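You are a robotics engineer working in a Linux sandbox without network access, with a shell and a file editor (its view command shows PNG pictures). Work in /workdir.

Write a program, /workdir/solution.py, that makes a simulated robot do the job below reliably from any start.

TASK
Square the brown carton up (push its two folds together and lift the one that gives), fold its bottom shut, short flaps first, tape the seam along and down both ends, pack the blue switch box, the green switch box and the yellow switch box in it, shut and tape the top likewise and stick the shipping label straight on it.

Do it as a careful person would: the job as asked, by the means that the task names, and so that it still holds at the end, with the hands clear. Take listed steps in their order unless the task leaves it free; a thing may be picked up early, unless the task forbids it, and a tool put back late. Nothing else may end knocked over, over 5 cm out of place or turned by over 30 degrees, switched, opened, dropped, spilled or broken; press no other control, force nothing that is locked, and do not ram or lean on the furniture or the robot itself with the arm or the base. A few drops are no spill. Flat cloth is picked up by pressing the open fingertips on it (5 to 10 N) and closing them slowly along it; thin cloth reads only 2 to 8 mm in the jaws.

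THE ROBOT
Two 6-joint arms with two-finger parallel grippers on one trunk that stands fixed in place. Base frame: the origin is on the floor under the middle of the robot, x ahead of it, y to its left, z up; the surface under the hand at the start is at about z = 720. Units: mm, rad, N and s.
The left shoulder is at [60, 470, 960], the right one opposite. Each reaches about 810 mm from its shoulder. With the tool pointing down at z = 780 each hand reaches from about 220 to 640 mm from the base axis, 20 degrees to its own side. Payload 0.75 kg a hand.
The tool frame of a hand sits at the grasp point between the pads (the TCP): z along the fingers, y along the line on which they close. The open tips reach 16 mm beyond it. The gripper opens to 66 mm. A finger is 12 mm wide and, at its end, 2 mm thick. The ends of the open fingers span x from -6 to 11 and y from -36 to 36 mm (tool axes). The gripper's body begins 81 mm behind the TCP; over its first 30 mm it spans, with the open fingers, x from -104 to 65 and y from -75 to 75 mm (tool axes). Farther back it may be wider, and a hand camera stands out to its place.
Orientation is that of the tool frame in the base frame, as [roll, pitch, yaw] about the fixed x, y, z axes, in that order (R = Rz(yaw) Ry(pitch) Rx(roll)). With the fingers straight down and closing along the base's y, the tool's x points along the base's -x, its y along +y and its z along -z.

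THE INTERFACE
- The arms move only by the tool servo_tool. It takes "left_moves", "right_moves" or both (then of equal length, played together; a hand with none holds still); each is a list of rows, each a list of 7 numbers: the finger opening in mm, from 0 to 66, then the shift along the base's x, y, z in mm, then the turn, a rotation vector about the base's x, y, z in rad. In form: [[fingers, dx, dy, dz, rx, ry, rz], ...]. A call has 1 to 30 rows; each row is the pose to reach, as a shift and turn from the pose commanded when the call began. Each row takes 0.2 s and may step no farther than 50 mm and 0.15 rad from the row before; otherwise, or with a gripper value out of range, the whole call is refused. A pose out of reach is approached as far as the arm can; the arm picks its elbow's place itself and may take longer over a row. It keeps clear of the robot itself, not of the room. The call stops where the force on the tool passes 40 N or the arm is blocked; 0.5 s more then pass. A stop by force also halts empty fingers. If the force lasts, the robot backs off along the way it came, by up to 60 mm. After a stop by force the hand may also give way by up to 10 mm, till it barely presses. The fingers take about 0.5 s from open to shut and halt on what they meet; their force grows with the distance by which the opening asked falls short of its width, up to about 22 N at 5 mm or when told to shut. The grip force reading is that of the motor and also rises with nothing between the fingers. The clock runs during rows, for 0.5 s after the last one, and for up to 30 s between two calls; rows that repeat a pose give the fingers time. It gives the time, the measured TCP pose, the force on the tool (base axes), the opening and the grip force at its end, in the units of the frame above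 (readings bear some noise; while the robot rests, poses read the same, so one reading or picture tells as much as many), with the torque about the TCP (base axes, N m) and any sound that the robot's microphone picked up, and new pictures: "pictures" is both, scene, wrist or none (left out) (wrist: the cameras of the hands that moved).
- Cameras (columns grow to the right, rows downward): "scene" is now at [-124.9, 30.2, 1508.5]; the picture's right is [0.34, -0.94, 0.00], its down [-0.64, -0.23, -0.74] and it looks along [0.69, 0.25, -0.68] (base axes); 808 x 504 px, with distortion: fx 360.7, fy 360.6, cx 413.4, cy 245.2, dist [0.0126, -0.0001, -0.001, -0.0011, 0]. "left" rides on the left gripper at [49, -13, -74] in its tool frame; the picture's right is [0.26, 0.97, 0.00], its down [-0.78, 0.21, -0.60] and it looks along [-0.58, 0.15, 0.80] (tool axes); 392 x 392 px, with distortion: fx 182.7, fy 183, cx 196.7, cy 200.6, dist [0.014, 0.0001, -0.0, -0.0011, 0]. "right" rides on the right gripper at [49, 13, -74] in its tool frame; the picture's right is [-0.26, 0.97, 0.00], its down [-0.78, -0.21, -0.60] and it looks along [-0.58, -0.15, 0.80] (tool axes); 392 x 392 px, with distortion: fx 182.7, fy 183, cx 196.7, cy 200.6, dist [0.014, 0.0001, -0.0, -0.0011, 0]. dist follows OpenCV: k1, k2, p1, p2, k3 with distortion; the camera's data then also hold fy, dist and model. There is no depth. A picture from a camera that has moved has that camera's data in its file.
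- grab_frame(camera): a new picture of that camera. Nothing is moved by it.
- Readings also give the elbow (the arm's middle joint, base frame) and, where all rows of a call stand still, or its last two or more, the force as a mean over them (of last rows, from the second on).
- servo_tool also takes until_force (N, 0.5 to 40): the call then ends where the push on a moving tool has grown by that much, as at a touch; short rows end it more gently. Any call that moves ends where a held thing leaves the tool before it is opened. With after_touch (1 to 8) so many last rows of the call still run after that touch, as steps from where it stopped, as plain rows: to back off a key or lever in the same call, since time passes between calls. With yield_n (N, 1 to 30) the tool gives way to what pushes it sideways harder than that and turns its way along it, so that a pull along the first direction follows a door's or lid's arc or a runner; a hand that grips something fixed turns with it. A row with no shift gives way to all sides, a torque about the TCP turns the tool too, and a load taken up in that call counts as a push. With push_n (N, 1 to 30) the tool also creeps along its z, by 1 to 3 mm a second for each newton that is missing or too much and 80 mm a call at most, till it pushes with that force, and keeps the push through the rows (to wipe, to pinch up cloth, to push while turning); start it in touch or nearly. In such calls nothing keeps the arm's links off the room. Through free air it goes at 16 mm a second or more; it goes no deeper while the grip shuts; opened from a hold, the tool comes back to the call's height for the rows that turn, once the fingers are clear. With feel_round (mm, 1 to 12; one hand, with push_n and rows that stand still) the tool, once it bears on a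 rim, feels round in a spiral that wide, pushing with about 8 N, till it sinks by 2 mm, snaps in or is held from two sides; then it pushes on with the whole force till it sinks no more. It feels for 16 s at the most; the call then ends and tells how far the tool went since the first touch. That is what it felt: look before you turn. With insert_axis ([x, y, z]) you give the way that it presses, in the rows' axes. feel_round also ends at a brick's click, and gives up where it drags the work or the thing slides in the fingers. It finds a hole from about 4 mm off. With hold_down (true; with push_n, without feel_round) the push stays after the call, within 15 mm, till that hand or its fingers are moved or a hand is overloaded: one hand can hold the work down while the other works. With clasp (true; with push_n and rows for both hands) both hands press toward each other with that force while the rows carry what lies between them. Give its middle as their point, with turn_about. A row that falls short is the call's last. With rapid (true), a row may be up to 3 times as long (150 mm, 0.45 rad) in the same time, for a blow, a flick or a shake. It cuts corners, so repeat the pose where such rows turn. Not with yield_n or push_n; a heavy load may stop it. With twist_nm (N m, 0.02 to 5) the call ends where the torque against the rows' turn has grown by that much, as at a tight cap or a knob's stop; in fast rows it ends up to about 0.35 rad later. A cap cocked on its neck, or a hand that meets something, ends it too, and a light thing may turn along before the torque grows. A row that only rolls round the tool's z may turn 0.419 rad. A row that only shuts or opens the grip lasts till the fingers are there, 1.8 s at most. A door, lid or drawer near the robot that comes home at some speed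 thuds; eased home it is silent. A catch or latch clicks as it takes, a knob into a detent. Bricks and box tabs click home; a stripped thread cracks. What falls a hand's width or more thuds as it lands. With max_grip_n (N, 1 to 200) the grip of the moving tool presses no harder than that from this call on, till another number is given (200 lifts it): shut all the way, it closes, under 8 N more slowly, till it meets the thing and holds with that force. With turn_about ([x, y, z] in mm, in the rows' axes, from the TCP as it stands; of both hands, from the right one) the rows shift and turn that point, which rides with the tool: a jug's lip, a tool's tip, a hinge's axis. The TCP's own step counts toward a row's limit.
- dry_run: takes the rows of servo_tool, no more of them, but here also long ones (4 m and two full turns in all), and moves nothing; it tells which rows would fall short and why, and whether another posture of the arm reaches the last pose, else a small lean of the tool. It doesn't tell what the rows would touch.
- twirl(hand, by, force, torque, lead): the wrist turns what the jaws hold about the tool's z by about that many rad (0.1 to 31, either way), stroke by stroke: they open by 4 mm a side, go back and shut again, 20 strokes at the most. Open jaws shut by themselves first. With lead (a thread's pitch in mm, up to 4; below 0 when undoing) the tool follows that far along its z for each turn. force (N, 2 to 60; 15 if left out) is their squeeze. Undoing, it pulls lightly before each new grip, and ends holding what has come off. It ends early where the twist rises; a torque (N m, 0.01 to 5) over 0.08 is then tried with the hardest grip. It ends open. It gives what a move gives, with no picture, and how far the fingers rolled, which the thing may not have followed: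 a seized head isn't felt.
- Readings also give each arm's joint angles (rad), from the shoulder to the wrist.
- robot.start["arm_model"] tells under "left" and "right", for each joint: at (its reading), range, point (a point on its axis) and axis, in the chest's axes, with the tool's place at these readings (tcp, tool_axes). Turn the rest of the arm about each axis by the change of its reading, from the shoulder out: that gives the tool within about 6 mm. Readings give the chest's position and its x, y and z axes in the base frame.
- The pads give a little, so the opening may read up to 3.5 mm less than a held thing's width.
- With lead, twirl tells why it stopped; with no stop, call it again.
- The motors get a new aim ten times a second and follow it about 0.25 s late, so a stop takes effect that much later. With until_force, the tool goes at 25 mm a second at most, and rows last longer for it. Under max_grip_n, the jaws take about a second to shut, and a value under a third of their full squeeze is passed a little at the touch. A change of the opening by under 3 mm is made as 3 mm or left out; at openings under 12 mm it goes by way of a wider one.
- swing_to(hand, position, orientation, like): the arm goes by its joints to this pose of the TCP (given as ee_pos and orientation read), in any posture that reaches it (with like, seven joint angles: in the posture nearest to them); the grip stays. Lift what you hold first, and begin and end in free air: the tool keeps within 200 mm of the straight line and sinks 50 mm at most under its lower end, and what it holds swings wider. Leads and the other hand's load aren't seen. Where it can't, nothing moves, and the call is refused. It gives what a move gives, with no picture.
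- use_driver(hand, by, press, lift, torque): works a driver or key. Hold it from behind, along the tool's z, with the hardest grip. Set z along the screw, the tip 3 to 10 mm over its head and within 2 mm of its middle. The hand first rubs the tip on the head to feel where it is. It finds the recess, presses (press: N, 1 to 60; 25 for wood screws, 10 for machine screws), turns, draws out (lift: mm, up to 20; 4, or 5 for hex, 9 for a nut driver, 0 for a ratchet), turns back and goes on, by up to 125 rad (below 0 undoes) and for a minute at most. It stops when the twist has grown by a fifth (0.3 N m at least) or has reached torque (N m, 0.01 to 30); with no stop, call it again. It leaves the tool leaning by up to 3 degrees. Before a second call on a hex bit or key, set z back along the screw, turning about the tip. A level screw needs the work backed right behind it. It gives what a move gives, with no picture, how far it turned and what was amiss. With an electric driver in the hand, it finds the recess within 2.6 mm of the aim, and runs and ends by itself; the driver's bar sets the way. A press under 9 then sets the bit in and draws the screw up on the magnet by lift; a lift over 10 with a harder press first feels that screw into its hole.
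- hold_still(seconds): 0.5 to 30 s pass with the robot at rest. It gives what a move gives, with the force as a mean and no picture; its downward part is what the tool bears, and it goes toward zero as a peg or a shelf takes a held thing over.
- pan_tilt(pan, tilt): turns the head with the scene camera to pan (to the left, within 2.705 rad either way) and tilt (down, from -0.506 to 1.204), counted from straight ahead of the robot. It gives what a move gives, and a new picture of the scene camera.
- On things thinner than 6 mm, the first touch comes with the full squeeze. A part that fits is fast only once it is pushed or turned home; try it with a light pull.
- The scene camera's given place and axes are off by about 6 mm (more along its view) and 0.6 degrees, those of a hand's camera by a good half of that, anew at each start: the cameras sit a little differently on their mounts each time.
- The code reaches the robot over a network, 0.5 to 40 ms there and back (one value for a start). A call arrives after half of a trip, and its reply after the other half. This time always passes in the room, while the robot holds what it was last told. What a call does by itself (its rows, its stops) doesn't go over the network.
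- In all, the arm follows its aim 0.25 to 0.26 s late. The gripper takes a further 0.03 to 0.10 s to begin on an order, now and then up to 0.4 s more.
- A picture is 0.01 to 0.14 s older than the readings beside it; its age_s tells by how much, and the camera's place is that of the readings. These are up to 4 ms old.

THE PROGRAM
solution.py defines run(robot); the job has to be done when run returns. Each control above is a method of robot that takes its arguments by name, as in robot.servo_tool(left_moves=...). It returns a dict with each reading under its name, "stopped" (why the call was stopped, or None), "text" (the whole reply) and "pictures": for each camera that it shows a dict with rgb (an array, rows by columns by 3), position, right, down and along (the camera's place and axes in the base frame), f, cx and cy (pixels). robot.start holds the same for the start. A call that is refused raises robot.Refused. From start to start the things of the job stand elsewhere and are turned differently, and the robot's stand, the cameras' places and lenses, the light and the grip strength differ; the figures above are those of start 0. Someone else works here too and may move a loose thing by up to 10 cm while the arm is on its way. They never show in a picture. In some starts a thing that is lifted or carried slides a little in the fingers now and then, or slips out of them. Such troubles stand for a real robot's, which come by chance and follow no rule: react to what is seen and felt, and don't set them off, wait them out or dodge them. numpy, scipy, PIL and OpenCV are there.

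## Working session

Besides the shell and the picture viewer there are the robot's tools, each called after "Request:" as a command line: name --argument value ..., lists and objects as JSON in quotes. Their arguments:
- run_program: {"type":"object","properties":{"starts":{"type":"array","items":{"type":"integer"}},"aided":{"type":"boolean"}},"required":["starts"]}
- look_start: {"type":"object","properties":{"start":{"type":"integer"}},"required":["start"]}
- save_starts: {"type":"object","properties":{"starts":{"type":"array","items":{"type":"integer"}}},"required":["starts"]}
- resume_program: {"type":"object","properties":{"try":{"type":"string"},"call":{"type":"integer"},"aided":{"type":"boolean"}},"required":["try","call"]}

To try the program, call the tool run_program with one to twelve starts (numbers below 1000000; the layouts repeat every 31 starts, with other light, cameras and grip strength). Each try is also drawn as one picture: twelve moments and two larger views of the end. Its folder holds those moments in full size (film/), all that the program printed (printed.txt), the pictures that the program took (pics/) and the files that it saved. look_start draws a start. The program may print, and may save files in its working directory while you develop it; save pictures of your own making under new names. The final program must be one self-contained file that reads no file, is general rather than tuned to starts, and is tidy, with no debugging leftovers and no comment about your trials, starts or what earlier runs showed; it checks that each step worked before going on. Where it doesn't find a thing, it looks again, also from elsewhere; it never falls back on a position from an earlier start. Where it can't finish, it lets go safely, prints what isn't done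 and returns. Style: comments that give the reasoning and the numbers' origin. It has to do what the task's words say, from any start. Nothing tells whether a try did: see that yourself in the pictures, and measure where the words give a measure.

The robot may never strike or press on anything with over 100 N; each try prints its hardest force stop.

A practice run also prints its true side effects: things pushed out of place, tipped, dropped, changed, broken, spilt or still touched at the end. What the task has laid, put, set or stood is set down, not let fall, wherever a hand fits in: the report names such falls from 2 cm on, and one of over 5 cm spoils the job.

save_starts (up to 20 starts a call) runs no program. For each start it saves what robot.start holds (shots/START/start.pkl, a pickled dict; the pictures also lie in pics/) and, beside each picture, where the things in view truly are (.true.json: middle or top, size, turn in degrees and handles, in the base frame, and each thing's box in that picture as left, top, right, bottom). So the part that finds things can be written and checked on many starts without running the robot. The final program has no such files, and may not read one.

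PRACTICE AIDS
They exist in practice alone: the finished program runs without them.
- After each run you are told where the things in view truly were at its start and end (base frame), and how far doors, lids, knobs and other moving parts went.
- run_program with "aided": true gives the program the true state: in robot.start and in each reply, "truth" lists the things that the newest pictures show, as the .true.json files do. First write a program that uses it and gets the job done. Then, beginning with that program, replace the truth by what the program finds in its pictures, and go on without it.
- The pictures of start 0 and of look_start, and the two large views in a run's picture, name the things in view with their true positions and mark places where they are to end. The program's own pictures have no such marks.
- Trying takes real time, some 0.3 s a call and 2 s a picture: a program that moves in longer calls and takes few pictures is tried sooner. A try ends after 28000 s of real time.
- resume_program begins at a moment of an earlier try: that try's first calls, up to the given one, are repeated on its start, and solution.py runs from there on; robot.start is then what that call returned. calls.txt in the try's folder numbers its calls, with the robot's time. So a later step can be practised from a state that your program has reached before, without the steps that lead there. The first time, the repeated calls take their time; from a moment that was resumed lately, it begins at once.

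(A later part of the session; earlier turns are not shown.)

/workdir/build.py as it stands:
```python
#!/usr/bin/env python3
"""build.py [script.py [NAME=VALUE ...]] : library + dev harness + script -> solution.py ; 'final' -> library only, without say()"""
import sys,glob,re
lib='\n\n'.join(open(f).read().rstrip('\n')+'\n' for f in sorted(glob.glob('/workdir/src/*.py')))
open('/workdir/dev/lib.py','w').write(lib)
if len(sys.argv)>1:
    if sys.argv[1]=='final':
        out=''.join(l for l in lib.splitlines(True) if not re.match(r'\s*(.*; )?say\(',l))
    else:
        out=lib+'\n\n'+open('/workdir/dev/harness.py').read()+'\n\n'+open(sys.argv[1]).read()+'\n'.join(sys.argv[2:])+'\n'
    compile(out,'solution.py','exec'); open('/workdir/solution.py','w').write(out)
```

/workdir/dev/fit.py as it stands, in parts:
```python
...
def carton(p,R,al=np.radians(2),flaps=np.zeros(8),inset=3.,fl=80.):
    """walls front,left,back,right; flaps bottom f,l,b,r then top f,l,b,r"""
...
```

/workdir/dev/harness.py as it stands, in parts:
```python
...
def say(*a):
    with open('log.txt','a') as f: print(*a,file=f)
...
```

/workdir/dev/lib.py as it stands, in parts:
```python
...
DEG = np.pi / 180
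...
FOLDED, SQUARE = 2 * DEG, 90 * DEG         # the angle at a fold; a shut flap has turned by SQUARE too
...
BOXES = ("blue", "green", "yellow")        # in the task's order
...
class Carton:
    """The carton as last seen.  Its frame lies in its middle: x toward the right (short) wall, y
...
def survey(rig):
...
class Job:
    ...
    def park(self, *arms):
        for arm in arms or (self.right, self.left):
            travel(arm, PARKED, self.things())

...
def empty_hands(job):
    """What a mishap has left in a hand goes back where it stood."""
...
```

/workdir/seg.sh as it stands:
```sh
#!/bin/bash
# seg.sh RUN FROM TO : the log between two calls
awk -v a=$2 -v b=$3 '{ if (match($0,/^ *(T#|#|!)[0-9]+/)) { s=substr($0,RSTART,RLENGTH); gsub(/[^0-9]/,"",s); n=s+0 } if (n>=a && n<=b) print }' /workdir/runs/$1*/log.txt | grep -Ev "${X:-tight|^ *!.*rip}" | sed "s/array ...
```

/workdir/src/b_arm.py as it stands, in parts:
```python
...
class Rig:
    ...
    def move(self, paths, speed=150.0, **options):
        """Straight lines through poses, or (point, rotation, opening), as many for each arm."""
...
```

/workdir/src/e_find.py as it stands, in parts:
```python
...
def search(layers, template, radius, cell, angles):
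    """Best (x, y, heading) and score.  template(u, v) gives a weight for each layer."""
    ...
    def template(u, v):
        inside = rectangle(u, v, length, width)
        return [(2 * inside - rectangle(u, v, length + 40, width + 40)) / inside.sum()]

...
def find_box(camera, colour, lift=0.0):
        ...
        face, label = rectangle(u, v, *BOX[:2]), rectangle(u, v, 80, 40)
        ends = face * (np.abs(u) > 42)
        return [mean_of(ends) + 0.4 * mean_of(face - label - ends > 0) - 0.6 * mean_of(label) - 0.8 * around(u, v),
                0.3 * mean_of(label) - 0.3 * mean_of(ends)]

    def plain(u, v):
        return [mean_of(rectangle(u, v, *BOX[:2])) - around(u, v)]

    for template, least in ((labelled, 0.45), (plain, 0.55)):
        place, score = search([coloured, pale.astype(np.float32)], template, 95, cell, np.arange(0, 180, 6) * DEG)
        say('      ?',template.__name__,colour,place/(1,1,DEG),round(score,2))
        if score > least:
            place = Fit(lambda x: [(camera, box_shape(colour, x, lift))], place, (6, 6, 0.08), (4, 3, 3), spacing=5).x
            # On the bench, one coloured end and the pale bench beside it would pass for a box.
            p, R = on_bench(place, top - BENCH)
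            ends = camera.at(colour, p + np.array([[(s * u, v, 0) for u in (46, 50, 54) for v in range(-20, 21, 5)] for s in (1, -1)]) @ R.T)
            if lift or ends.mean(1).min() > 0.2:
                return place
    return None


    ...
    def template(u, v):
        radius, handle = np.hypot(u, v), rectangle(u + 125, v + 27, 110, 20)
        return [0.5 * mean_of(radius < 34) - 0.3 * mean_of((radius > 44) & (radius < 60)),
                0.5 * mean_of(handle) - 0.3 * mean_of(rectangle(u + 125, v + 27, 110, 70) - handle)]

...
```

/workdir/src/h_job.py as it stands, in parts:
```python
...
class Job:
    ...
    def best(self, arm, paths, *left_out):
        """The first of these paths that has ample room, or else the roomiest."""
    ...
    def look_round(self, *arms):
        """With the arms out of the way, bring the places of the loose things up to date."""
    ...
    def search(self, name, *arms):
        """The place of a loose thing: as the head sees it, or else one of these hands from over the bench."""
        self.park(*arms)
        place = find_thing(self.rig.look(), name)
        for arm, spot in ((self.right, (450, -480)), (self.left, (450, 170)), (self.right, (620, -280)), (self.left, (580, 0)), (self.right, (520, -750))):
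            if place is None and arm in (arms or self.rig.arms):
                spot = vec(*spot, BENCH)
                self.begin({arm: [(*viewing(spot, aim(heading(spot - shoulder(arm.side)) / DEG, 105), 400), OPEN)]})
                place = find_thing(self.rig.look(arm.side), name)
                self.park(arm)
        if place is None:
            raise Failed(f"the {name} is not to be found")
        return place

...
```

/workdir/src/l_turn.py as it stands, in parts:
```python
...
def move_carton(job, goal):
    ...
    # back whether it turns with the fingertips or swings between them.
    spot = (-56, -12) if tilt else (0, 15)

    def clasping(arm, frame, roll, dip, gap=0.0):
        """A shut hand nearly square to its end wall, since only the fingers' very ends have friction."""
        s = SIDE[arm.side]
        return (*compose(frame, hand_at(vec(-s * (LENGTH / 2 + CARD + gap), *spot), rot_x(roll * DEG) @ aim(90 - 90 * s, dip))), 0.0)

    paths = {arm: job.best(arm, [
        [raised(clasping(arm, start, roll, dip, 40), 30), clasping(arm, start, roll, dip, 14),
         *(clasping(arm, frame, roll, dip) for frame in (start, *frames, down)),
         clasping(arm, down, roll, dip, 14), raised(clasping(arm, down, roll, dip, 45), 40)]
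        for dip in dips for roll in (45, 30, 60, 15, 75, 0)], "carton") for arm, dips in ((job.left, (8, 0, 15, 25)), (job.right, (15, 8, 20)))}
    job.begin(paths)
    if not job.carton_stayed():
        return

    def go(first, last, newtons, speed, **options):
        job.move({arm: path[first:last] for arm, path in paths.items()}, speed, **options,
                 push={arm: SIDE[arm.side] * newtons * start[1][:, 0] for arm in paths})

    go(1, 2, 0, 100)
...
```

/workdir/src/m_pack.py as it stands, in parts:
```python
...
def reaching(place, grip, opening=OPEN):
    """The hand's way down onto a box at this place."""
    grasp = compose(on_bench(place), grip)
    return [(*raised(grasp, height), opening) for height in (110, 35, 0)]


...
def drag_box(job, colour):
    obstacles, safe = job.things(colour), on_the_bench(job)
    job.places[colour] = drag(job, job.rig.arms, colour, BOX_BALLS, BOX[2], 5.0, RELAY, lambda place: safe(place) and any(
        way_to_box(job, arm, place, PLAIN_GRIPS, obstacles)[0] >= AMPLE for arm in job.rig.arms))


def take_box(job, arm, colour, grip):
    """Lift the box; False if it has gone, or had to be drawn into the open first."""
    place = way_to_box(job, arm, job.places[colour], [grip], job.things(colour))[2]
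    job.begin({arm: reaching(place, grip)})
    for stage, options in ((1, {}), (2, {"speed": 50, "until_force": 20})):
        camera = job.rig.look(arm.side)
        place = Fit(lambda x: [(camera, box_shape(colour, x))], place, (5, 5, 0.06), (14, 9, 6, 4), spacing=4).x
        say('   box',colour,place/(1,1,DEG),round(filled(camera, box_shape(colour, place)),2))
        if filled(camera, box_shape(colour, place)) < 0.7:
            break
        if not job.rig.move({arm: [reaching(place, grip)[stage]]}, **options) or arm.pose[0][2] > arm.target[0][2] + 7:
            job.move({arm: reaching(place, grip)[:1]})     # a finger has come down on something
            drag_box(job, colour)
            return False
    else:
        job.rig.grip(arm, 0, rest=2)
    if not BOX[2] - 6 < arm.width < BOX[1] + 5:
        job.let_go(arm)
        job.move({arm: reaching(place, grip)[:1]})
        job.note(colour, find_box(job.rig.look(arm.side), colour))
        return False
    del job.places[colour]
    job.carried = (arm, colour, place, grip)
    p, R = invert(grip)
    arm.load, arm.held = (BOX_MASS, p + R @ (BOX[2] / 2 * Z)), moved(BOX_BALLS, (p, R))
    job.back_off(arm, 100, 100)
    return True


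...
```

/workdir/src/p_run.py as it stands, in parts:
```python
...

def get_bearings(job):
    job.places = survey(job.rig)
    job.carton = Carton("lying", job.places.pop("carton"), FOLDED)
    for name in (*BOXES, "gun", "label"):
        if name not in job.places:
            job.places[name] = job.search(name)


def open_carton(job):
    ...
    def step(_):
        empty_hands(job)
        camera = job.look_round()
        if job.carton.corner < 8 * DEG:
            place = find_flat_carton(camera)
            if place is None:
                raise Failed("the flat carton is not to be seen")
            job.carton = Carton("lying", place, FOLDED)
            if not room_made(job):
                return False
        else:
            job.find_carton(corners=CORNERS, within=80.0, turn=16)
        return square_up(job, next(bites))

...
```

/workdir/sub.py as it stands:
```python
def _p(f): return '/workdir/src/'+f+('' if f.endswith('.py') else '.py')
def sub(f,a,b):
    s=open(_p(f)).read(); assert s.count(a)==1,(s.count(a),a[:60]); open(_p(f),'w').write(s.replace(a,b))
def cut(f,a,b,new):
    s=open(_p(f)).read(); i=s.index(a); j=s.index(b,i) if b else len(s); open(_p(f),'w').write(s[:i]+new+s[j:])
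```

```bash
cd /workdir; cat > e.py <<'EOF'
from sub import *
sub('e_find.py','''    for template, least in ((labelled, 0.45), (plain, 0.55)):
''','''    for template in (labelled, plain):
''')
sub('e_find.py','''        say('      ?',template.__name__,colour,place/(1,1,DEG),round(score,2))
        if score > least:
''','''        if score > 0.5:
''')
sub('p_run.py','''def get_bearings(job):
    job.places = survey(job.rig)
    job.carton = Carton("lying", job.places.pop("carton"), FOLDED)
    for name in (*BOXES, "gun", "label"):
        if name not in job.places:
            job.places[name] = job.search(name)
''','''def find_missing(job):
    for name in (*BOXES, "gun", "label"):
        if name not in job.places:
            job.places[name] = job.search(name)


def get_bearings(job):
    job.places = survey(job.rig)
    job.carton = Carton("lying", job.places.pop("carton"), FOLDED)
    find_missing(job)
''')
sub('p_run.py','''        empty_hands(job)
        camera = job.look_round()
        if job.carton.corner''','''        empty_hands(job)
        find_missing(job)                  # a box may have slipped while it was set aside
        camera = job.look_round()
        if job.carton.corner''')
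sub('h_job.py','''        for arm, spot in ((self.right, (450, -480)), (self.left, (450, 170)), (self.right, (620, -280)), (self.left, (580, 0)), (self.right, (520, -750))):
''','''        for arm, spot in ((self.right, (450, -480)), (self.left, (450, 170)), (self.right, (620, -280)),
                          (self.left, (580, 0)), (self.right, (520, -750))):
''')
sub('h_job.py','/ DEG, 105), 400)','/ DEG, 95), 400)')
sub('l_turn.py','''    paths = {arm: job.best(arm, [
''','''    steep = () if tilt else (30, 40, 50)   # these pass over a thing that lies close by
    paths = {arm: job.best(arm, [
''')
sub('l_turn.py','''        for dip in dips for roll in (45, 30, 60, 15, 75, 0)], "carton") for arm, dips in ((job.left, (8, 0, 15, 25)), (job.right, (15, 8, 20)))}
''','''        for dip in dips + steep for roll in (45, 30, 60, 15, 75, 0)], "carton")
        for arm, dips in ((job.left, (8, 0, 15, 25)), (job.right, (15, 8, 20)))}
''')
EOF
python3 e.py && python3 build.py dev/full.py LAST=1 MAXCALL=200; cat dev/full.py; ./seg.sh 110_start208 268 300 | cut -c1-200
```

```text
SPY=()
LAST=99
def main(rig,job):
    global STEPS
    STEPS=STEPS[:LAST+1]
    if job.right.load and rig.first in (4,8):
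        try: ready_gun(job) is None or put_gun_back(job)
        except Failed as e: say('TROUBLE',e); job.withdraw(job.right)
    work(job,rig.first); rig.look(); rig.T('label','blue','green','yellow','gun')
#273 ake_room.begin R 438 -183 933 e -0 0 2 a0 F 2 2 -0 w0 | 
#275 next.make_room R 437 -183 795 e -1 0 1 a0 F 1 0 2 w0 | 
#276 next.make_room R 438 -183 762 e -1 1 1 a0 F 1 1 2 w0 | 
#277 next.make_room R 427 -149 762 e 4 -5 1 a1 F -3 -4 3 w65 | 
#278 next.make_room R 428 -160 931 e -1 0 -0 a0 F 0 -1 -2 w66 | 
 gun? [ 488. -404. 18.] 0.76
 found upright [ 402.3 -164.6 -67.2] corner 90 flaps [ 0. 10. -5. -0.] share 0.78
#283 e_carton.begin L 339 -23 817 e -3 -0 -0 a0 F -1 -0 2 w0 | 
#286 e_carton.begin R 460 -306 818 e -2 0 -0 a0 F -1 -0 1 w0 | 
#288 move_carton.go L 353 -46 787 e -0 1 -0 a1 F -0 3 3 w0 | R 469 -297 814 e 16 -15 26 a6 F -2 -10 37 w0 | 
#289 move_carton.go L 354 -49 786 e 0 0 0 a0 F 1 -2 -1 w0 | R 467 -296 814 e 0 0 0 a0 F -3 1 1 w0 | stopped in row 2 (right hand): the force on the to
 TROUBLE a hand was stopped (stopped in row 2 (right hand): the force on the tool passed its limit at 41 N (the readings are from after the stop); the
#290 ithdraw.let_go R 468 -296 815 e 1 0 1 a0 F 1 1 -2 w14 | 
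#291 epeat.withdraw R 472 -298 864 e 4 -1 5 a1 F 4 0 -2 w14 | 
#292 epeat.withdraw R 472 -298 909 e 4 -1 5 a1 F 3 -0 -3 w14 | 
#293 epeat.withdraw R 471 -297 969 e 3 -1 5 a1 F -0 -0 -2 w14 | 
#295 ithdraw.let_go L 355 -48 787 e 0 1 1 a0 F 0 1 -2 w14 | 
#296 epeat.withdraw L 356 -52 843 e 2 -3 12 a2 F 1 -2 -4 w14 | 
#297 epeat.withdraw L 356 -52 888 e 2 -3 12 a2 F 2 -2 -4 w14 | 
#298 epeat.withdraw L 357 -51 948 e 2 -2 12 a2 F 1 -2 -3 w14 | 
 gun? [ 488. -404. 18.] 0.76
 found upright [ 402.3 -164.5 -67.3] corner 90 flaps [ 0. 10. -5. -0.] share 0.78
```

Request:
resume_program --try "110_start203" --call 56

```text
start 203: the program ran to its end; ended at 123 s after 18 calls; force stops 0; side effects: inner blue was dropped, not set down; blue switch box was let fall 5 cm into its place; picture: runs/111_start203/film.png
truly, at the start (base frame, mm): brown carton middle [378.0, -150.0, 722.0], turned -90.0 degrees; blue switch box middle [373.0, 15.0, 743.0], turned 2.0 degrees; brown carton inside top [333.0, -150.0, 803.0], turned -90.0 degrees; green switch box middle [517.0, 201.0, 743.0], turned -1.0 degrees; yellow switch box middle [350.0, 122.0, 743.0], turned -140.0 degrees; shipping label middle [533.0, 100.0, 795.0], turned -90.0 degrees; brown carton left wall middle [378.0, -120.0, 728.0], turned to 2.0 degrees (shut 90.0, open 0.0); brown carton back wall middle [378.0, -310.0, 731.0], turned to 178.0 degrees (shut 90.0, open 0.0); brown carton front top flap middle [469.0, -150.0, 722.0], turned to 0.0 degrees (shut 90.0, open 0.0); brown carton left top flap middle [465.0, -120.0, 728.0], turned to 0.0 degrees (shut 90.0, open 0.0); brown carton back top flap middle [469.0, -310.0, 731.0], turned to 0.0 degrees (shut 90.0, open 0.0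); brown carton front bottom flap middle [287.0, -150.0, 722.0], turned to 0.0 degrees (shut 90.0, open 0.0); brown carton left bottom flap middle [291.0, -120.0, 728.0], turned to 0.0 degrees (shut 90.0, open 0.0); brown carton back bottom flap middle [287.0, -310.0, 731.0], turned to 0.0 degrees (shut 90.0, open 0.0); label feeder middle [559.0, 100.0, 757.0], turned -90.0 degrees; red tape gun middle [412.0, -538.0, 749.0], turned 6.0 degrees
truly, at the end (base frame, mm): brown carton middle [378.0, -150.0, 722.0], turned -90.0 degrees; blue switch box middle [368.0, 20.0, 743.0], turned 4.0 degrees; brown carton inside top [333.0, -150.0, 803.0], turned -90.0 degrees; green switch box middle [517.0, 201.0, 743.0], turned -1.0 degrees; yellow switch box middle [350.0, 122.0, 743.0], turned -140.0 degrees; shipping label middle [533.0, 100.0, 795.0], turned -90.0 degrees; label feeder middle [559.0, 100.0, 757.0], turned -90.0 degrees; brown carton left wall middle [378.0, -120.0, 728.0], turned to 2.0 degrees (shut 90.0, open 0.0); brown carton left top flap middle [465.0, -120.0, 728.0], turned to 0.0 degrees (shut 90.0, open 0.0); brown carton left bottom flap middle [291.0, -120.0, 728.0], turned to 0.0 degrees (shut 90.0, open 0.0); brown carton front top flap middle [469.0, -150.0, 722.0], turned to 0.0 degrees (shut 90.0, open 0.0); brown carton front bottom flap middle [287.0, -150.0, 722.0], turned to 0.0 degrees (shut 90.0, open 0.0); brown carton back wall middle [378.0, -310.0, 731.0], turned to 178.0 degrees (shut 90.0, open 0.0); brown carton back top flap middle [469.0, -310.0, 731.0], turned to 0.0 degrees (shut 90.0, open 0.0); brown carton back bottom flap middle [287.0, -310.0, 731.0], turned to 0.0 degrees (shut 90.0, open 0.0)
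truly, parts that move: brown carton left wall turns from 90 (shut) to 0 (open) degrees: 2 at the start, 2 to 2 on the way, 2 at the end; brown carton back wall turns from 90 (shut) to 0 (open) degrees: 178 at the start, 178 to 178 on the way, 178 at the end; brown carton front top flap turns from 90 (shut) to 0 (open) degrees: 0 at the start, 0 to 0 on the way, 0 at the end; brown carton left top flap turns from 90 (shut) to 0 (open) degrees: 0 at the start, 0 to 0 on the way, 0 at the end; brown carton back top flap turns from 90 (shut) to 0 (open) degrees: 0 at the start, 0 to 0 on the way, 0 at the end; brown carton front bottom flap turns from 90 (shut) to 0 (open) degrees: 0 at the start, 0 to 0 on the way, 0 at the end; brown carton left bottom flap turns from 90 (shut) to 0 (open) degrees: 0 at the start, 0 to 0 on the way, 0 at the end; brown carton back bottom flap turns from 90 (shut) to 0 (open) degrees: 0 at the start, 0 to 0 on the way, 0 at the end
Stopped, because it found no way there; nothing moved.  Not done: squaring the carton up.
While clearing away: it found no way there; nothing moved.
While clearing away: it found no way there; nothing moved.
```

```bash
cd /workdir; cut -c1-220 runs/111_start203/log.txt; tail -25 runs/111_start203/calls.txt | cut -c1-250; cat src/f_travel.py
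```

```text
match 0.0
resumed /workdir/runs/110_start203 56
== STEP 1 squaring the carton up call 56
   gun? [ 444. -524.    6.] 0.7
   room 4.2 [ 372.5 -230.3  -89.9] [array([ 384., -196.,  -90.])]
   shift blue [362.3  19.7   2.9] ('right', array([ 600. , -360. ,   71.5]))
#61 take_box.begin R 364 24 868 e 1 4 11 a2 F -1 -2 1 w66 |  
   box blue [361.9  18.8   4. ] 1.0
#63 t_box.take_box R 363 22 794 e 1 3 12 a2 F 1 1 1 w66 |  
#64 t_box.take_box R 363 22 869 e 1 3 12 a1 F 1 1 -2 w66 |  
   drag blue [362.3  19.7   2.9] 33 3 left [26.6 36.3  0. ] [ 0.2 -0.3 -0.9]
   !65 left hand out of reach, approached as far as the arm can: row 19 (row 19: the arm would meet the other arm; short by 38.0 mm and 0.052 rad)
   tight 65 begin.travel l furn 100 arms -56 things 71
#65 begin.travel L 457 111 893 e 0 0 0 a0 F 4 20 18 w66 |  
GAVE UP it found no way there; nothing moved
#66 ithdraw.let_go R 375 5 865 e 13 -14 8 a1 F -5 -16 -15 w66 |  
   !67 right hand out of reach, approached as far as the arm can: row 1 (row 1: the arm would meet the other arm; short by 12.0 mm and 0.0 rad)
#67 e_off.withdraw R 374 4 865 e 0 0 0 a0 F -4 -15 -15 w66 |  
   !68 right hand out of reach, approached as far as the arm can: row 1 (row 1: the arm would meet the other arm; short by 15.0 mm and 0.0 rad)
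   tight 68 leave_off.withdraw r furn 147 arms -5 things 112
#68 e_off.withdraw R 374 4 864 e 0 0 0 a0 F -5 -16 -16 w66 |  
   !69 right hand out of reach, approached as far as the arm can: row 1 (row 1: the arm would meet the other arm; short by 15.0 mm and 0.0 rad)
   tight 69 leave_off.withdraw r furn 148 arms -6 things 112
#69 e_off.withdraw R 375 4 864 e 0 0 0 a0 F -5 -16 -15 w66 |  
   !70 right hand out of reach, approached as far as the arm can: row 2 (row 2: the arm would meet the other arm; short by 23.0 mm and 0.017 rad)
#70 park.travel R 373 -1 859 e 0 0 0 a0 F 2 4 -8 w66 |  
calls 71 sim 123 real 53 cpu 10
47 80.4 s grab_frame
48 81.6 s servo_tool
49 81.6 s grab_frame
50 83.6 s servo_tool
51 85.0 s servo_tool
52 86.7 s servo_tool
53 87.7 s servo_tool
54 88.8 s servo_tool
55 90.0 s servo_tool
56 91.5 s servo_tool
57 97.1 s servo_tool
58 97.1 s grab_frame
59 97.8 s grab_frame
60 109.6 s servo_tool
61 110.8 s servo_tool
62 110.8 s grab_frame
63 112.0 s servo_tool
64 113.3 s servo_tool
65 118.4 s servo_tool
66 119.4 s servo_tool
67 120.2 s servo_tool
68 120.9 s servo_tool
69 121.7 s servo_tool
70 122.8 s servo_tool
71 122.9 s grab_frame
# ----------------------------------------------------------------------------------------------
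# Getting about without touching anything.  An arm is a set of balls.
# ----------------------------------------------------------------------------------------------
PARKED = vec(-0.35, -0.45, 1.95, 0, 1.45, 0)       # drawn back and turned out, off the head's view
MARGIN = 25.0                                      # a swinging arm is up to 15 mm off its way
# Tool x, y, z and radius, from side views of a hand: wrist, motor, mount, rail, camera.
HAND_BALLS = np.array([(0, 0, -195, 42), (0, 0, -155, 42), (-12, 0, -115, 40), (-55, 0, -128, 26), (-90, 0, -122, 36),
                       *[(0, y, -87, 27) for y in (-58, -30, 0, 30, 58)], (52, 0, -87, 22)], float)
FINGER_BALLS = np.array([(3, 0, 11, 6), (1, 5, -3, 11), (-1, 10, -22, 17), (-12, 15, -50, 20), (12, 15, -50, 20)], float)


def moved(balls, pose):
    return np.column_stack([pose[0] + balls[:, :3] @ pose[1].T, balls[:, 3]])


def placed(balls, *places):
    return np.vstack([moved(balls, on_bench(place)) for place in places])


def hand_balls(pose, opening, held=()):
    finger = FINGER_BALLS + (0, opening / 2, 0, 0)
    return moved(np.vstack([HAND_BALLS, finger, finger * (1, -1, 1, 1), *held]), pose)


def arm_balls(arm, q, opening=None):
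    p, R, points, _ = chain(arm.side, q)
    forearm = np.column_stack([np.linspace(points[2], points[3], 6)[:5], np.full(5, 45)])
    return np.vstack([hand_balls((p, R), arm.opening if opening is None else opening, arm.held), forearm])


def clearance(balls, shape):
    return float((shape.distance(balls[:, :3]) - balls[:, 3]).min())


def gap_between(a, b):
    return float((np.linalg.norm(a[:, None, :3] - b[None, :, :3], axis=-1) - a[:, None, 3] - b[None, :, 3]).min())


def hand_at(point, R, opening=None, local=TIP):
    """The pose, and opening if any, that brings this point of the tool to that point."""
    pose = (np.asarray(point, float) - R @ local, R)
    return pose if opening is None else (*pose, opening)


def raised(pose, by):
    """The pose shifted by a vector, or upward by a number."""
    return (pose[0] + (by * Z if np.isscalar(by) else by), *pose[1:])


def route(arm, goal, obstacles):
    """Postures that lead to the goal by clear swings: the shortest way through a few that lie
    above its two ends, or that have the arm drawn up."""
    other = next(a for a in arm.rig.arms if a is not arm)
    other_balls = arm_balls(other, other.goal)

    def room(q):
        balls = arm_balls(arm, q)
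        return min(clearance(balls, obstacles), gap_between(balls, other_balls))

    nodes = [arm.goal, goal]
    for end in (arm.goal, goal):
        p, R = forward(arm.side, end)
        inward = -level(heading(p - shoulder(arm.side)))
        shifts = (70 * Z, 150 * Z, 150 * Z + 100 * inward, 260 * Z + 100 * inward, 40 * Z - 80 * R[:, 2])
        nodes += [inverse(arm.side, p + shift, R, end) for shift in shifts]
        nodes += [np.r_[waist, bent, end[3:]] for waist in (end[0], 0.0) for bent in ((-0.35, 1.45), (-0.2, 0.9))]
    within = [np.clip(q, JOINT_LOW + 0.1, JOINT_HIGH - 0.1) for q in nodes[2:] + [PARKED] if q is not None]
    nodes = nodes[:2] + [q for q in within if room(q) > MARGIN]
    # An end that is itself close to something may be left or reached that closely.
    needs = [min(room(q), MARGIN) - 3 for q in nodes[:2]] + [MARGIN - 3] * (len(nodes) - 2)
    queue, done = [(0.0, [0])], set()
    while queue:
        cost, way = heapq.heappop(queue)
        if way[-1] in done:
            continue
        if len(way) > 1:
            a, b = nodes[way[-2]], nodes[way[-1]]
            count = 2 + int(np.abs((b - a) * (2, 2, 1.5, 1, 1, 0.7)).max() / 0.08)
            if any(room(a + (b - a) * k / count) < min(MARGIN - 3, needs[way[-2]] + 3 * k - 3, needs[way[-1]] + 3 * (count - k) - 3)
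                   for k in range(1, count)):
                continue
        if way[-1] == 1:
            return [nodes[n] for n in way[1:]]
        done.add(way[-1])
        for n, q in enumerate(nodes):
            if n not in done:
                heapq.heappush(queue, (cost + 0.3 + norm((q - nodes[way[-1]]) * (2, 2, 1.5, 1, 1, 0.7)), way + [n]))
    raise Failed(f"the {arm.side} arm finds no clear way")


def travel(arm, goal, obstacles):
    """Swing to these joint angles round everything in the way."""
    for _ in range(3):
        if np.abs(goal - arm.goal).max() < 1e-3:
            return
        for q in route(arm, goal, obstacles):
            # Through a straight wrist the robot may come out in the other posture; resync mends that.
            if not arm.rig.swing({arm: q}) or np.abs(arm.read() + arm.offset - q).max() > 0.3:
                arm.rig.resync(arm)
                break
    if np.abs(goal - arm.goal).max() > 1e-3:
        raise Failed(f"the {arm.side} arm is blocked")
```

```bash
cd /workdir; cat > e.py <<'EOF'
from sub import *
sub('m_pack.py','''            job.move({arm: reaching(place, grip)[:1]})     # a finger has come down on something
            drag_box(job, colour)
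''','''            job.move({arm: reaching(place, grip)[:1]})     # a finger has come down on something
            job.park(arm)
            drag_box(job, colour)
''')
EOF
python3 e.py && python3 build.py dev/full.py LAST=1 MAXCALL=200; cat src/b_arm.py
```

```text
# The joints are springs with dry friction.  Both were measured from commanded against read
# angles in free air; the link masses (kg) are those that explain the sag.
GIVE = vec(11.5, 5.0, 4.2, 11.0, 6.0, 85.0) * 1e-3     # rad for each N m
STICK = vec(1.5, 3.5, 7.0, 3.5, 3.5, 3.0) * 1e-3       # rad by which a moving joint trails
STICK_PER_NM = vec(0, 2.9, 0, 0, 0, 0) * 1e-3
OPEN = 66.0


class Failed(Exception):
    """A step did not work and cannot be put right."""


class Jammed(Failed):
    """A hand met something that it should not have, or lost what it held."""


class Arm:
    """One arm, in true coordinates: the readings' errors are constant joint offsets, which the
    survey finds, and sag and friction are added to each command beforehand."""

    def __init__(self, rig, side):
        self.rig, self.side = rig, side
        self.offset = np.zeros(6)          # true joint angles less those read
        self.mount = np.zeros(6)           # true camera place less the given one, tool frame
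        self.goal = self.read()            # true joint angles last aimed at
        self.sent = forward(side, self.goal)   # the pose that the controller holds
        self.sense = np.zeros(6)           # which way each joint last moved, -1 to 1
        self.opening = OPEN
        self.unload()

    def unload(self):
        self.point = TIP                   # where the tool pushes, tool frame
        self.load = None                   # (kg, centre in the tool frame) of a held thing
        self.held = ()                     # balls round that thing, tool frame

    def read(self):
        return np.delete(np.array(self.rig.reading[self.side + "_joint angles"], float), 2)

    @property
    def pose(self):
        return forward(self.side, self.read() + self.offset)

    @property
    def target(self):
        return forward(self.side, self.goal)

    @property
    def tip(self):
        p, R = self.pose
        return p + R @ TIP

    @property
    def force(self):
        return np.array(self.rig.reading[self.side + "_ft_force"], float)

    @property
    def width(self):
        return float(self.rig.reading[self.side + "_grip_width"])

    def command(self, q, sense, push):
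        """The pose to ask for so that the joints come to q and the tool pushes with `push`."""
        p, R, points, axes = chain(self.side, q)
        weights = [(0.25, 0.3 * points[1] + 0.7 * points[2], 2), (0.33, 0.4 * points[2] + 0.6 * points[3], 3),
                   (0.48, points[3] + R @ vec(-10, 0, 90), 6)]
        if self.load:
            weights.append((self.load[0], p + R @ self.load[1], 6))
        torque = np.zeros(6)
        for kg, centre, joints in weights:
            torque[:joints] += (np.cross(centre - points, -9.81 * kg * Z) * axes).sum(1)[:joints] / 1000
        pushing = (np.cross(p + R @ self.point - points, push) * axes).sum(1) / 1000
        lead = (STICK + STICK_PER_NM * np.abs(torque)) * sense + GIVE * (pushing - torque)
        return forward(self.side, np.clip(q - self.offset + lead, JOINT_LOW + 0.003, JOINT_HIGH - 0.003))

    def solve(self, p, R, near=None):
        q = inverse(self.side, np.asarray(p, float), R, self.goal if near is None else near)
        if q is None or joint_room(q - self.offset) < 0:
            raise Failed(f"the {self.side} hand cannot reach {np.round(p)}")
        return q

    def plan(self, poses):
        """Joint angles for the first pose, in the wrist posture from which all of them can be
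        followed with the most room to spare, and that room."""
        first = inverse(self.side, *poses[0][:2])
        if first is None:
            return None, -1.0
        options = []
        for start in (first, flipped(first)):
            q, room = start, joint_room(start - self.offset)
            for (p, R, *_), (p2, R2, *_) in zip(poses, poses[1:]):
                turn = to_rotvec(R2 @ R.T)
                count = 1 + int(max(norm(p2 - p) / 15, norm(turn) / 0.06))
                for k in np.arange(1, count + 1) / count:
                    q, before = inverse(self.side, p + (p2 - p) * k, from_rotvec(turn * k) @ R, q), q
                    if q is None:
                        return None, -1.0
                    room = min(room, joint_room(q - self.offset), 0.9 - np.abs(q - before).max())
            options.append((min(room, 0.25) - 0.002 * np.abs(start - self.goal).sum(), start, room))
        return max(options, key=lambda option: option[0])[1:]


class Rig:
    """The robot: both arms, played together, and the cameras."""

    def __init__(self, robot):
        self.robot, self.reading = robot, robot.start
        self.left, self.right = Arm(self, "left"), Arm(self, "right")
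        self.arms = (self.left, self.right)
        self.head = np.zeros(6)            # true place of the scene camera less the given one
        self.sounds = []                   # all that the microphone has picked up

    def call(self, name, **arguments):
        reply = getattr(self.robot, name)(**arguments)
        if "left_joint angles" in reply:
            self.reading = reply
        self.sounds += (reply.get("heard") or "").replace(",", " ").split()
        return reply

    def play(self, rows, push=None, rest=0, **options):
        """Play rows of (joint angles, opening), as many for each arm.  False if the robot stopped."""
        plans = {}
        for arm, steps in rows.items():
            force = np.zeros(3) if push is None else np.asarray(push.get(arm, np.zeros(3)), float)
            q_before, sense, plans[arm] = arm.goal, arm.sense, []
            for q, opening in list(steps) + [steps[-1]] * rest:
                sense = np.clip(sense + (q - q_before) / 0.002, -1, 1)
                plans[arm].append((q, opening, sense, arm.command(q, sense, force)))
                q_before = q
        plans = self._within_step_limits(plans)
        count = len(next(iter(plans.values())))
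        for first in range(0, count, 30):
            moves = {arm.side + "_moves": [
                [float(opening), *map(float, p - arm.sent[0]), *map(float, to_rotvec(R @ arm.sent[1].T))]
                for _, opening, _, (p, R) in plan[first:first + 30]] for arm, plan in plans.items()}
            reply = self.call("servo_tool", **moves, **options)
            stopped = bool(reply["stopped"])
            for arm, plan in plans.items():
                arm.goal, arm.opening, arm.sense, arm.sent = plan[first:first + 30][-1]
                if "out of reach" in reply["text"]:        # the rows have ended at the one that fell short
                    arm.sent = arm.command(arm.read() + arm.offset, arm.sense, np.zeros(3))
                    stopped |= norm(arm.pose[0] - arm.target[0]) > 12
            for arm in self.arms:
                if stopped and arm in plans:
                    arm.goal = arm.read() + arm.offset
                if reply["stopped"]:                       # a stop leaves both arms where they are
                    arm.sent, arm.sense = forward(arm.side, arm.read()), np.zeros(6)
            for arm in self.arms:
                if arm.load and arm.width < 8:
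                    arm.unload()
                    raise Jammed(f"the {arm.side} hand has lost what it held")
            if stopped:
                return False
        return True

    @staticmethod
    def _within_step_limits(plans):
        """Split any row that the added corrections made longer than servo_tool allows."""
        result = {arm: [] for arm in plans}
        before = {arm: arm.sent for arm in plans}
        for row in zip(*plans.values()):
            steps = {arm: (entry[3][0] - before[arm][0], to_rotvec(entry[3][1] @ before[arm][1].T))
                     for arm, entry in zip(plans, row)}
            parts = 1 + int(max(max(norm(d) / 48, norm(v) / 0.14) for d, v in steps.values()))
            for arm, entry in zip(plans, row):
                (p, R), (d, v) = before[arm], steps[arm]
                result[arm] += [(*entry[:3], (p + d * k / parts, from_rotvec(v * k / parts) @ R))
                                for k in range(1, parts + 1)]
                before[arm] = entry[3]
        return result

    def move(self, paths, speed=150.0, **options):
        """Straight lines through poses, or (point, rotation, opening), as many for each arm."""
        rows = {arm: [] for arm in paths}
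        now = {arm: (*arm.target, arm.opening, arm.goal) for arm in paths}
        for stage in zip(*paths.values()):
            legs = {arm: (np.asarray(to[0], float) - now[arm][0], to_rotvec(to[1] @ now[arm][1].T))
                    for arm, to in zip(paths, stage)}
            # A row lasts 0.2 s; a turn counts as the way of a point 250 mm from its axis.
            count = max(1, *(int(np.ceil(max(norm(d), 250 * norm(v)) / (0.2 * speed) - 0.01))
                             for d, v in legs.values()))
            for count in count * np.array([1, 2, 3, 5]):       # a nearly straight wrist whirls, and needs more rows
                postures = {arm: [now[arm][3]] for arm in paths}
                for (arm, (d, v)), k in itertools.product(legs.items(), np.arange(1, count + 1) / count):
                    postures[arm].append(arm.solve(now[arm][0] + d * k, from_rotvec(v * k) @ now[arm][1], postures[arm][-1]))
                if max(np.abs(np.diff(steps, axis=0)).max() for steps in postures.values()) < 0.25:
                    break
            for arm, to in zip(paths, stage):
                opening = to[2] if len(to) > 2 else now[arm][2]
                rows[arm] += [(q, opening) for q in postures[arm][1:]]
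                now[arm] = (now[arm][0] + legs[arm][0], to[1], opening, postures[arm][-1])
        return self.play(rows, **options)

    def swing(self, goals, **options):
        """Go by the joints to these angles: the way for large changes of posture."""
        count = 1
        for arm, q in goals.items():
            way = [forward(arm.side, arm.goal + (q - arm.goal) * k / 8) for k in range(9)]
            count = max(count, *(int(np.ceil(8 * max(norm(b[0] - a[0]) / 42, norm(to_rotvec(b[1] @ a[1].T)) / 0.13)))
                                 for a, b in zip(way, way[1:])), int(np.abs(q - arm.goal).max() / 0.15))
        return self.play({arm: [(arm.goal + (q - arm.goal) * k / count, arm.opening) for k in range(1, count + 1)]
                          for arm, q in goals.items()}, **options)

    def grip(self, arm, opening, **options):
        return self.play({arm: [(arm.goal, opening)]}, **options)

    def resync(self, arm):
        """servo_tool's rows count from a pose that it does not tell; swing_to sets that pose."""
        p, R = arm.command(arm.goal, arm.sense, np.zeros(3))
        self.call("swing_to", hand=arm.side, position=[float(v) for v in p],
                  orientation=[float(v) for v in Rotation.from_matrix(R).as_euler("xyz")],
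                  like=[float(v) for v in np.insert(arm.goal - arm.offset, 2, 0)])
        arm.sent = (p, R)

    def look(self, name="scene"):
        """A new picture, with its camera where it truly is."""
        picture = self.call("grab_frame", camera=name)["pictures"][name]
        return Camera(picture, self, name)
```

Request:
resume_program --try "110_start203" --call 57

```text
start 203: the program ran to its end; ended at 231 s after 59 calls; force stops 0; side effects: none; picture: runs/112_start203/film.png
truly, at the start (base frame, mm): brown carton middle [378.0, -150.0, 722.0], turned -90.0 degrees; blue switch box middle [373.0, 15.0, 743.0], turned 2.0 degrees; brown carton inside top [333.0, -150.0, 803.0], turned -90.0 degrees; green switch box middle [517.0, 201.0, 743.0], turned -1.0 degrees; yellow switch box middle [350.0, 122.0, 743.0], turned -140.0 degrees; shipping label middle [533.0, 100.0, 795.0], turned -90.0 degrees; brown carton left wall middle [378.0, -120.0, 728.0], turned to 2.0 degrees (shut 90.0, open 0.0); brown carton back wall middle [378.0, -310.0, 731.0], turned to 178.0 degrees (shut 90.0, open 0.0); brown carton front top flap middle [469.0, -150.0, 722.0], turned to 0.0 degrees (shut 90.0, open 0.0); brown carton left top flap middle [465.0, -120.0, 728.0], turned to 0.0 degrees (shut 90.0, open 0.0); brown carton back top flap middle [469.0, -310.0, 731.0], turned to 0.0 degrees (shut 90.0, open 0.0); brown carton front bottom flap middle [287.0, -150.0, 722.0], turned to 0.0 degrees (shut 90.0, open 0.0); brown carton left bottom flap middle [291.0, -120.0, 728.0], turned to 0.0 degrees (shut 90.0, open 0.0); brown carton back bottom flap middle [287.0, -310.0, 731.0], turned to 0.0 degrees (shut 90.0, open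 0.0); label feeder middle [559.0, 100.0, 757.0], turned -90.0 degrees; red tape gun middle [412.0, -538.0, 749.0], turned 6.0 degrees
truly, at the end (base frame, mm): brown carton middle [394.0, -191.0, 722.0], turned -89.0 degrees; blue switch box middle [603.0, -361.0, 743.0], turned 71.0 degrees; green switch box middle [517.0, 201.0, 743.0], turned -1.0 degrees; yellow switch box middle [350.0, 122.0, 743.0], turned -140.0 degrees; shipping label middle [533.0, 100.0, 795.0], turned -90.0 degrees; red tape gun middle [412.0, -538.0, 749.0], turned 6.0 degrees; brown carton right bottom flap middle [309.0, -305.0, 803.0], turned to 0.0 degrees (shut 90.0, open 0.0); brown carton right wall middle [396.0, -304.0, 804.0], turned to 89.2 degrees (shut 90.0, open 0.0); brown carton back bottom flap middle [303.0, -195.0, 885.0], turned to 0.0 degrees (shut 90.0, open 0.0); brown carton right top flap middle [483.0, -303.0, 803.0], turned to -0.0 degrees (shut 90.0, open 0.0); brown carton back wall middle [394.0, -193.0, 885.0], turned to 90.8 degrees (shut 90.0, open 0.0); brown carton back top flap middle [486.0, -192.0, 885.0], turned to 0.0 degrees (shut 90.0, open 0.0)
truly, parts that move: brown carton left wall turns from 90 (shut) to 0 (open) degrees: 2 at the start, 2 to 135 on the way, 89.2 at the end; brown carton back wall turns from 90 (shut) to 0 (open) degrees: 178 at the start, 45 to 178 on the way, 90.8 at the end; brown carton front top flap turns from 90 (shut) to 0 (open) degrees: 0 at the start, 0 to 0.2 on the way, 0.2 at the end; brown carton left top flap turns from 90 (shut) to 0 (open) degrees: 0 at the start, 0 to 0 on the way, 0 at the end; brown carton back top flap turns from 90 (shut) to 0 (open) degrees: 0 at the start, 0 to 0 on the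 way, 0 at the end; brown carton front bottom flap turns from 90 (shut) to 0 (open) degrees: 0 at the start, 0 to 0.3 on the way, 0.3 at the end; brown carton left bottom flap turns from 90 (shut) to 0 (open) degrees: 0 at the start, 0 to 0.3 on the way, 0.3 at the end; brown carton back bottom flap turns from 90 (shut) to 0 (open) degrees: 0 at the start, 0 to 0 on the way, 0 at the end
```

```bash
cd /workdir; python3 build.py dev/full.py LAST=6 MAXCALL=440; grep -n "until_force\|rig\.move(\|resync\|rig\.play\|rig\.swing" src/*.py | cut -c1-210
```

```text
src/b_arm.py:205:    def resync(self, arm):
src/f_travel.py:97:            # Through a straight wrist the robot may come out in the other posture; resync mends that.
src/f_travel.py:98:            if not arm.rig.swing({arm: q}) or np.abs(arm.read() + arm.offset - q).max() > 0.3:
src/f_travel.py:99:                arm.rig.resync(arm)
src/g_survey.py:35:        rig.swing({arm: inverse(arm.side, *viewing(spot, R, distance))}, rest=1)
src/g_survey.py:37:    rig.swing({arm: PARKED})
src/g_survey.py:93:        rig.resync(arm)
src/g_survey.py:94:    rig.swing({arm: PARKED for arm in rig.arms})
src/h_job.py:62:        if not self.rig.move(paths, speed, **options):
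src/h_job.py:86:                    self.rig.move({arm: [pose]}, 80)
src/h_job.py:87:            self.rig.resync(arm)
src/m_pack.py:59:    for stage, options in ((1, {}), (2, {"speed": 50, "until_force": 20})):
src/m_pack.py:65:        if not job.rig.move({arm: [reaching(place, grip)[stage]]}, **options) or arm.pose[0][2] > arm.target[0][2] + 7:
```

Request:
resume_program --try "110_start203" --call 277

```text
start 203: the program ran to its end; ended at 848 s after 161 calls; force stops 0; side effects: none; picture: runs/113_start203/film.png
truly, at the start (base frame, mm): brown carton middle [378.0, -150.0, 722.0], turned -90.0 degrees; blue switch box middle [373.0, 15.0, 743.0], turned 2.0 degrees; brown carton inside top [333.0, -150.0, 803.0], turned -90.0 degrees; green switch box middle [517.0, 201.0, 743.0], turned -1.0 degrees; yellow switch box middle [350.0, 122.0, 743.0], turned -140.0 degrees; shipping label middle [533.0, 100.0, 795.0], turned -90.0 degrees; brown carton left wall middle [378.0, -120.0, 728.0], turned to 2.0 degrees (shut 90.0, open 0.0); brown carton back wall middle [378.0, -310.0, 731.0], turned to 178.0 degrees (shut 90.0, open 0.0); brown carton front top flap middle [469.0, -150.0, 722.0], turned to 0.0 degrees (shut 90.0, open 0.0); brown carton left top flap middle [465.0, -120.0, 728.0], turned to 0.0 degrees (shut 90.0, open 0.0); brown carton back top flap middle [469.0, -310.0, 731.0], turned to 0.0 degrees (shut 90.0, open 0.0); brown carton front bottom flap middle [287.0, -150.0, 722.0], turned to 0.0 degrees (shut 90.0, open 0.0); brown carton left bottom flap middle [291.0, -120.0, 728.0], turned to 0.0 degrees (shut 90.0, open 0.0); brown carton back bottom flap middle [287.0, -310.0, 731.0], turned to 0.0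 degrees (shut 90.0, open 0.0); label feeder middle [559.0, 100.0, 757.0], turned -90.0 degrees; red tape gun middle [412.0, -538.0, 749.0], turned 6.0 degrees
truly, at the end (base frame, mm): brown carton middle [488.0, -152.0, 772.0], turned -68.0 degrees; blue switch box middle [388.0, -100.0, 750.0], turned 21.0 degrees; brown carton inside top [412.0, -182.0, 728.0], turned -68.0 degrees; green switch box middle [449.0, -252.0, 750.0], turned -163.0 degrees; yellow switch box middle [344.0, 21.0, 743.0], turned -120.0 degrees; shipping label middle [533.0, 100.0, 795.0], turned -90.0 degrees; brown carton left wall middle [370.0, -77.0, 772.0], turned to 91.1 degrees (shut 90.0, open 0.0); brown carton front top flap middle [491.0, -151.0, 864.0], turned to -3.7 degrees (shut 90.0, open 0.0); brown carton back top flap middle [336.0, -209.0, 864.0], turned to 1.0 degrees (shut 90.0, open 0.0); brown carton left top flap middle [370.0, -77.0, 860.0], turned to 0.0 degrees (shut 90.0, open 0.0); brown carton right top flap middle [453.0, -284.0, 860.0], turned to -0.0 degrees (shut 90.0, open 0.0); brown carton left bottom flap middle [385.0, -115.0, 725.0], turned to 89.8 degrees (shut 90.0, open 0.0); brown carton back wall middle [335.0, -209.0, 772.0], turned to 88.9 degrees (shut 90.0, open 0.0); brown carton right wall middle [453.0, -284.0, 772.0], turned to 91.1 degrees (shut 90.0, open 0.0); brown carton front bottom flap middle [451.0, -167.0, 722.0], turned to 90.1 degrees (shut 90.0, open 0.0); brown carton back bottom flap middle [373.0, -194.0, 722.0], turned to 90.0 degrees (shut 90.0, open 0.0)
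truly, parts that move: brown carton left wall turns from 90 (shut) to 0 (open) degrees: 2 at the start, 2 to 135 on the way, 91.1 at the end; brown carton back wall turns from 90 (shut) to 0 (open) degrees: 178 at the start, 45 to 178 on the way, 88.9 at the end; brown carton front top flap turns from 90 (shut) to 0 (open) degrees: 0 at the start, -21.6 to 4.6 on the way, -3.7 at the end; brown carton left top flap turns from 90 (shut) to 0 (open) degrees: 0 at the start, 0 to 0 on the way, 0 at the end; brown carton back top flap turns from 90 (shut) to 0 (open) degrees: 0 at the start, 0 to 3.7 on the way, 1 at the end; brown carton front bottom flap turns from 90 (shut) to 0 (open) degrees: 0 at the start, -1.2 to 90.3 on the way, 90.1 at the end; brown carton left bottom flap turns from 90 (shut) to 0 (open) degrees: 0 at the start, 0 to 100.3 on the way, 89.8 at the end; brown carton back bottom flap turns from 90 (shut) to 0 (open) degrees: 0 at the start, -25.9 to 90.3 on the way, 90 at the end
```

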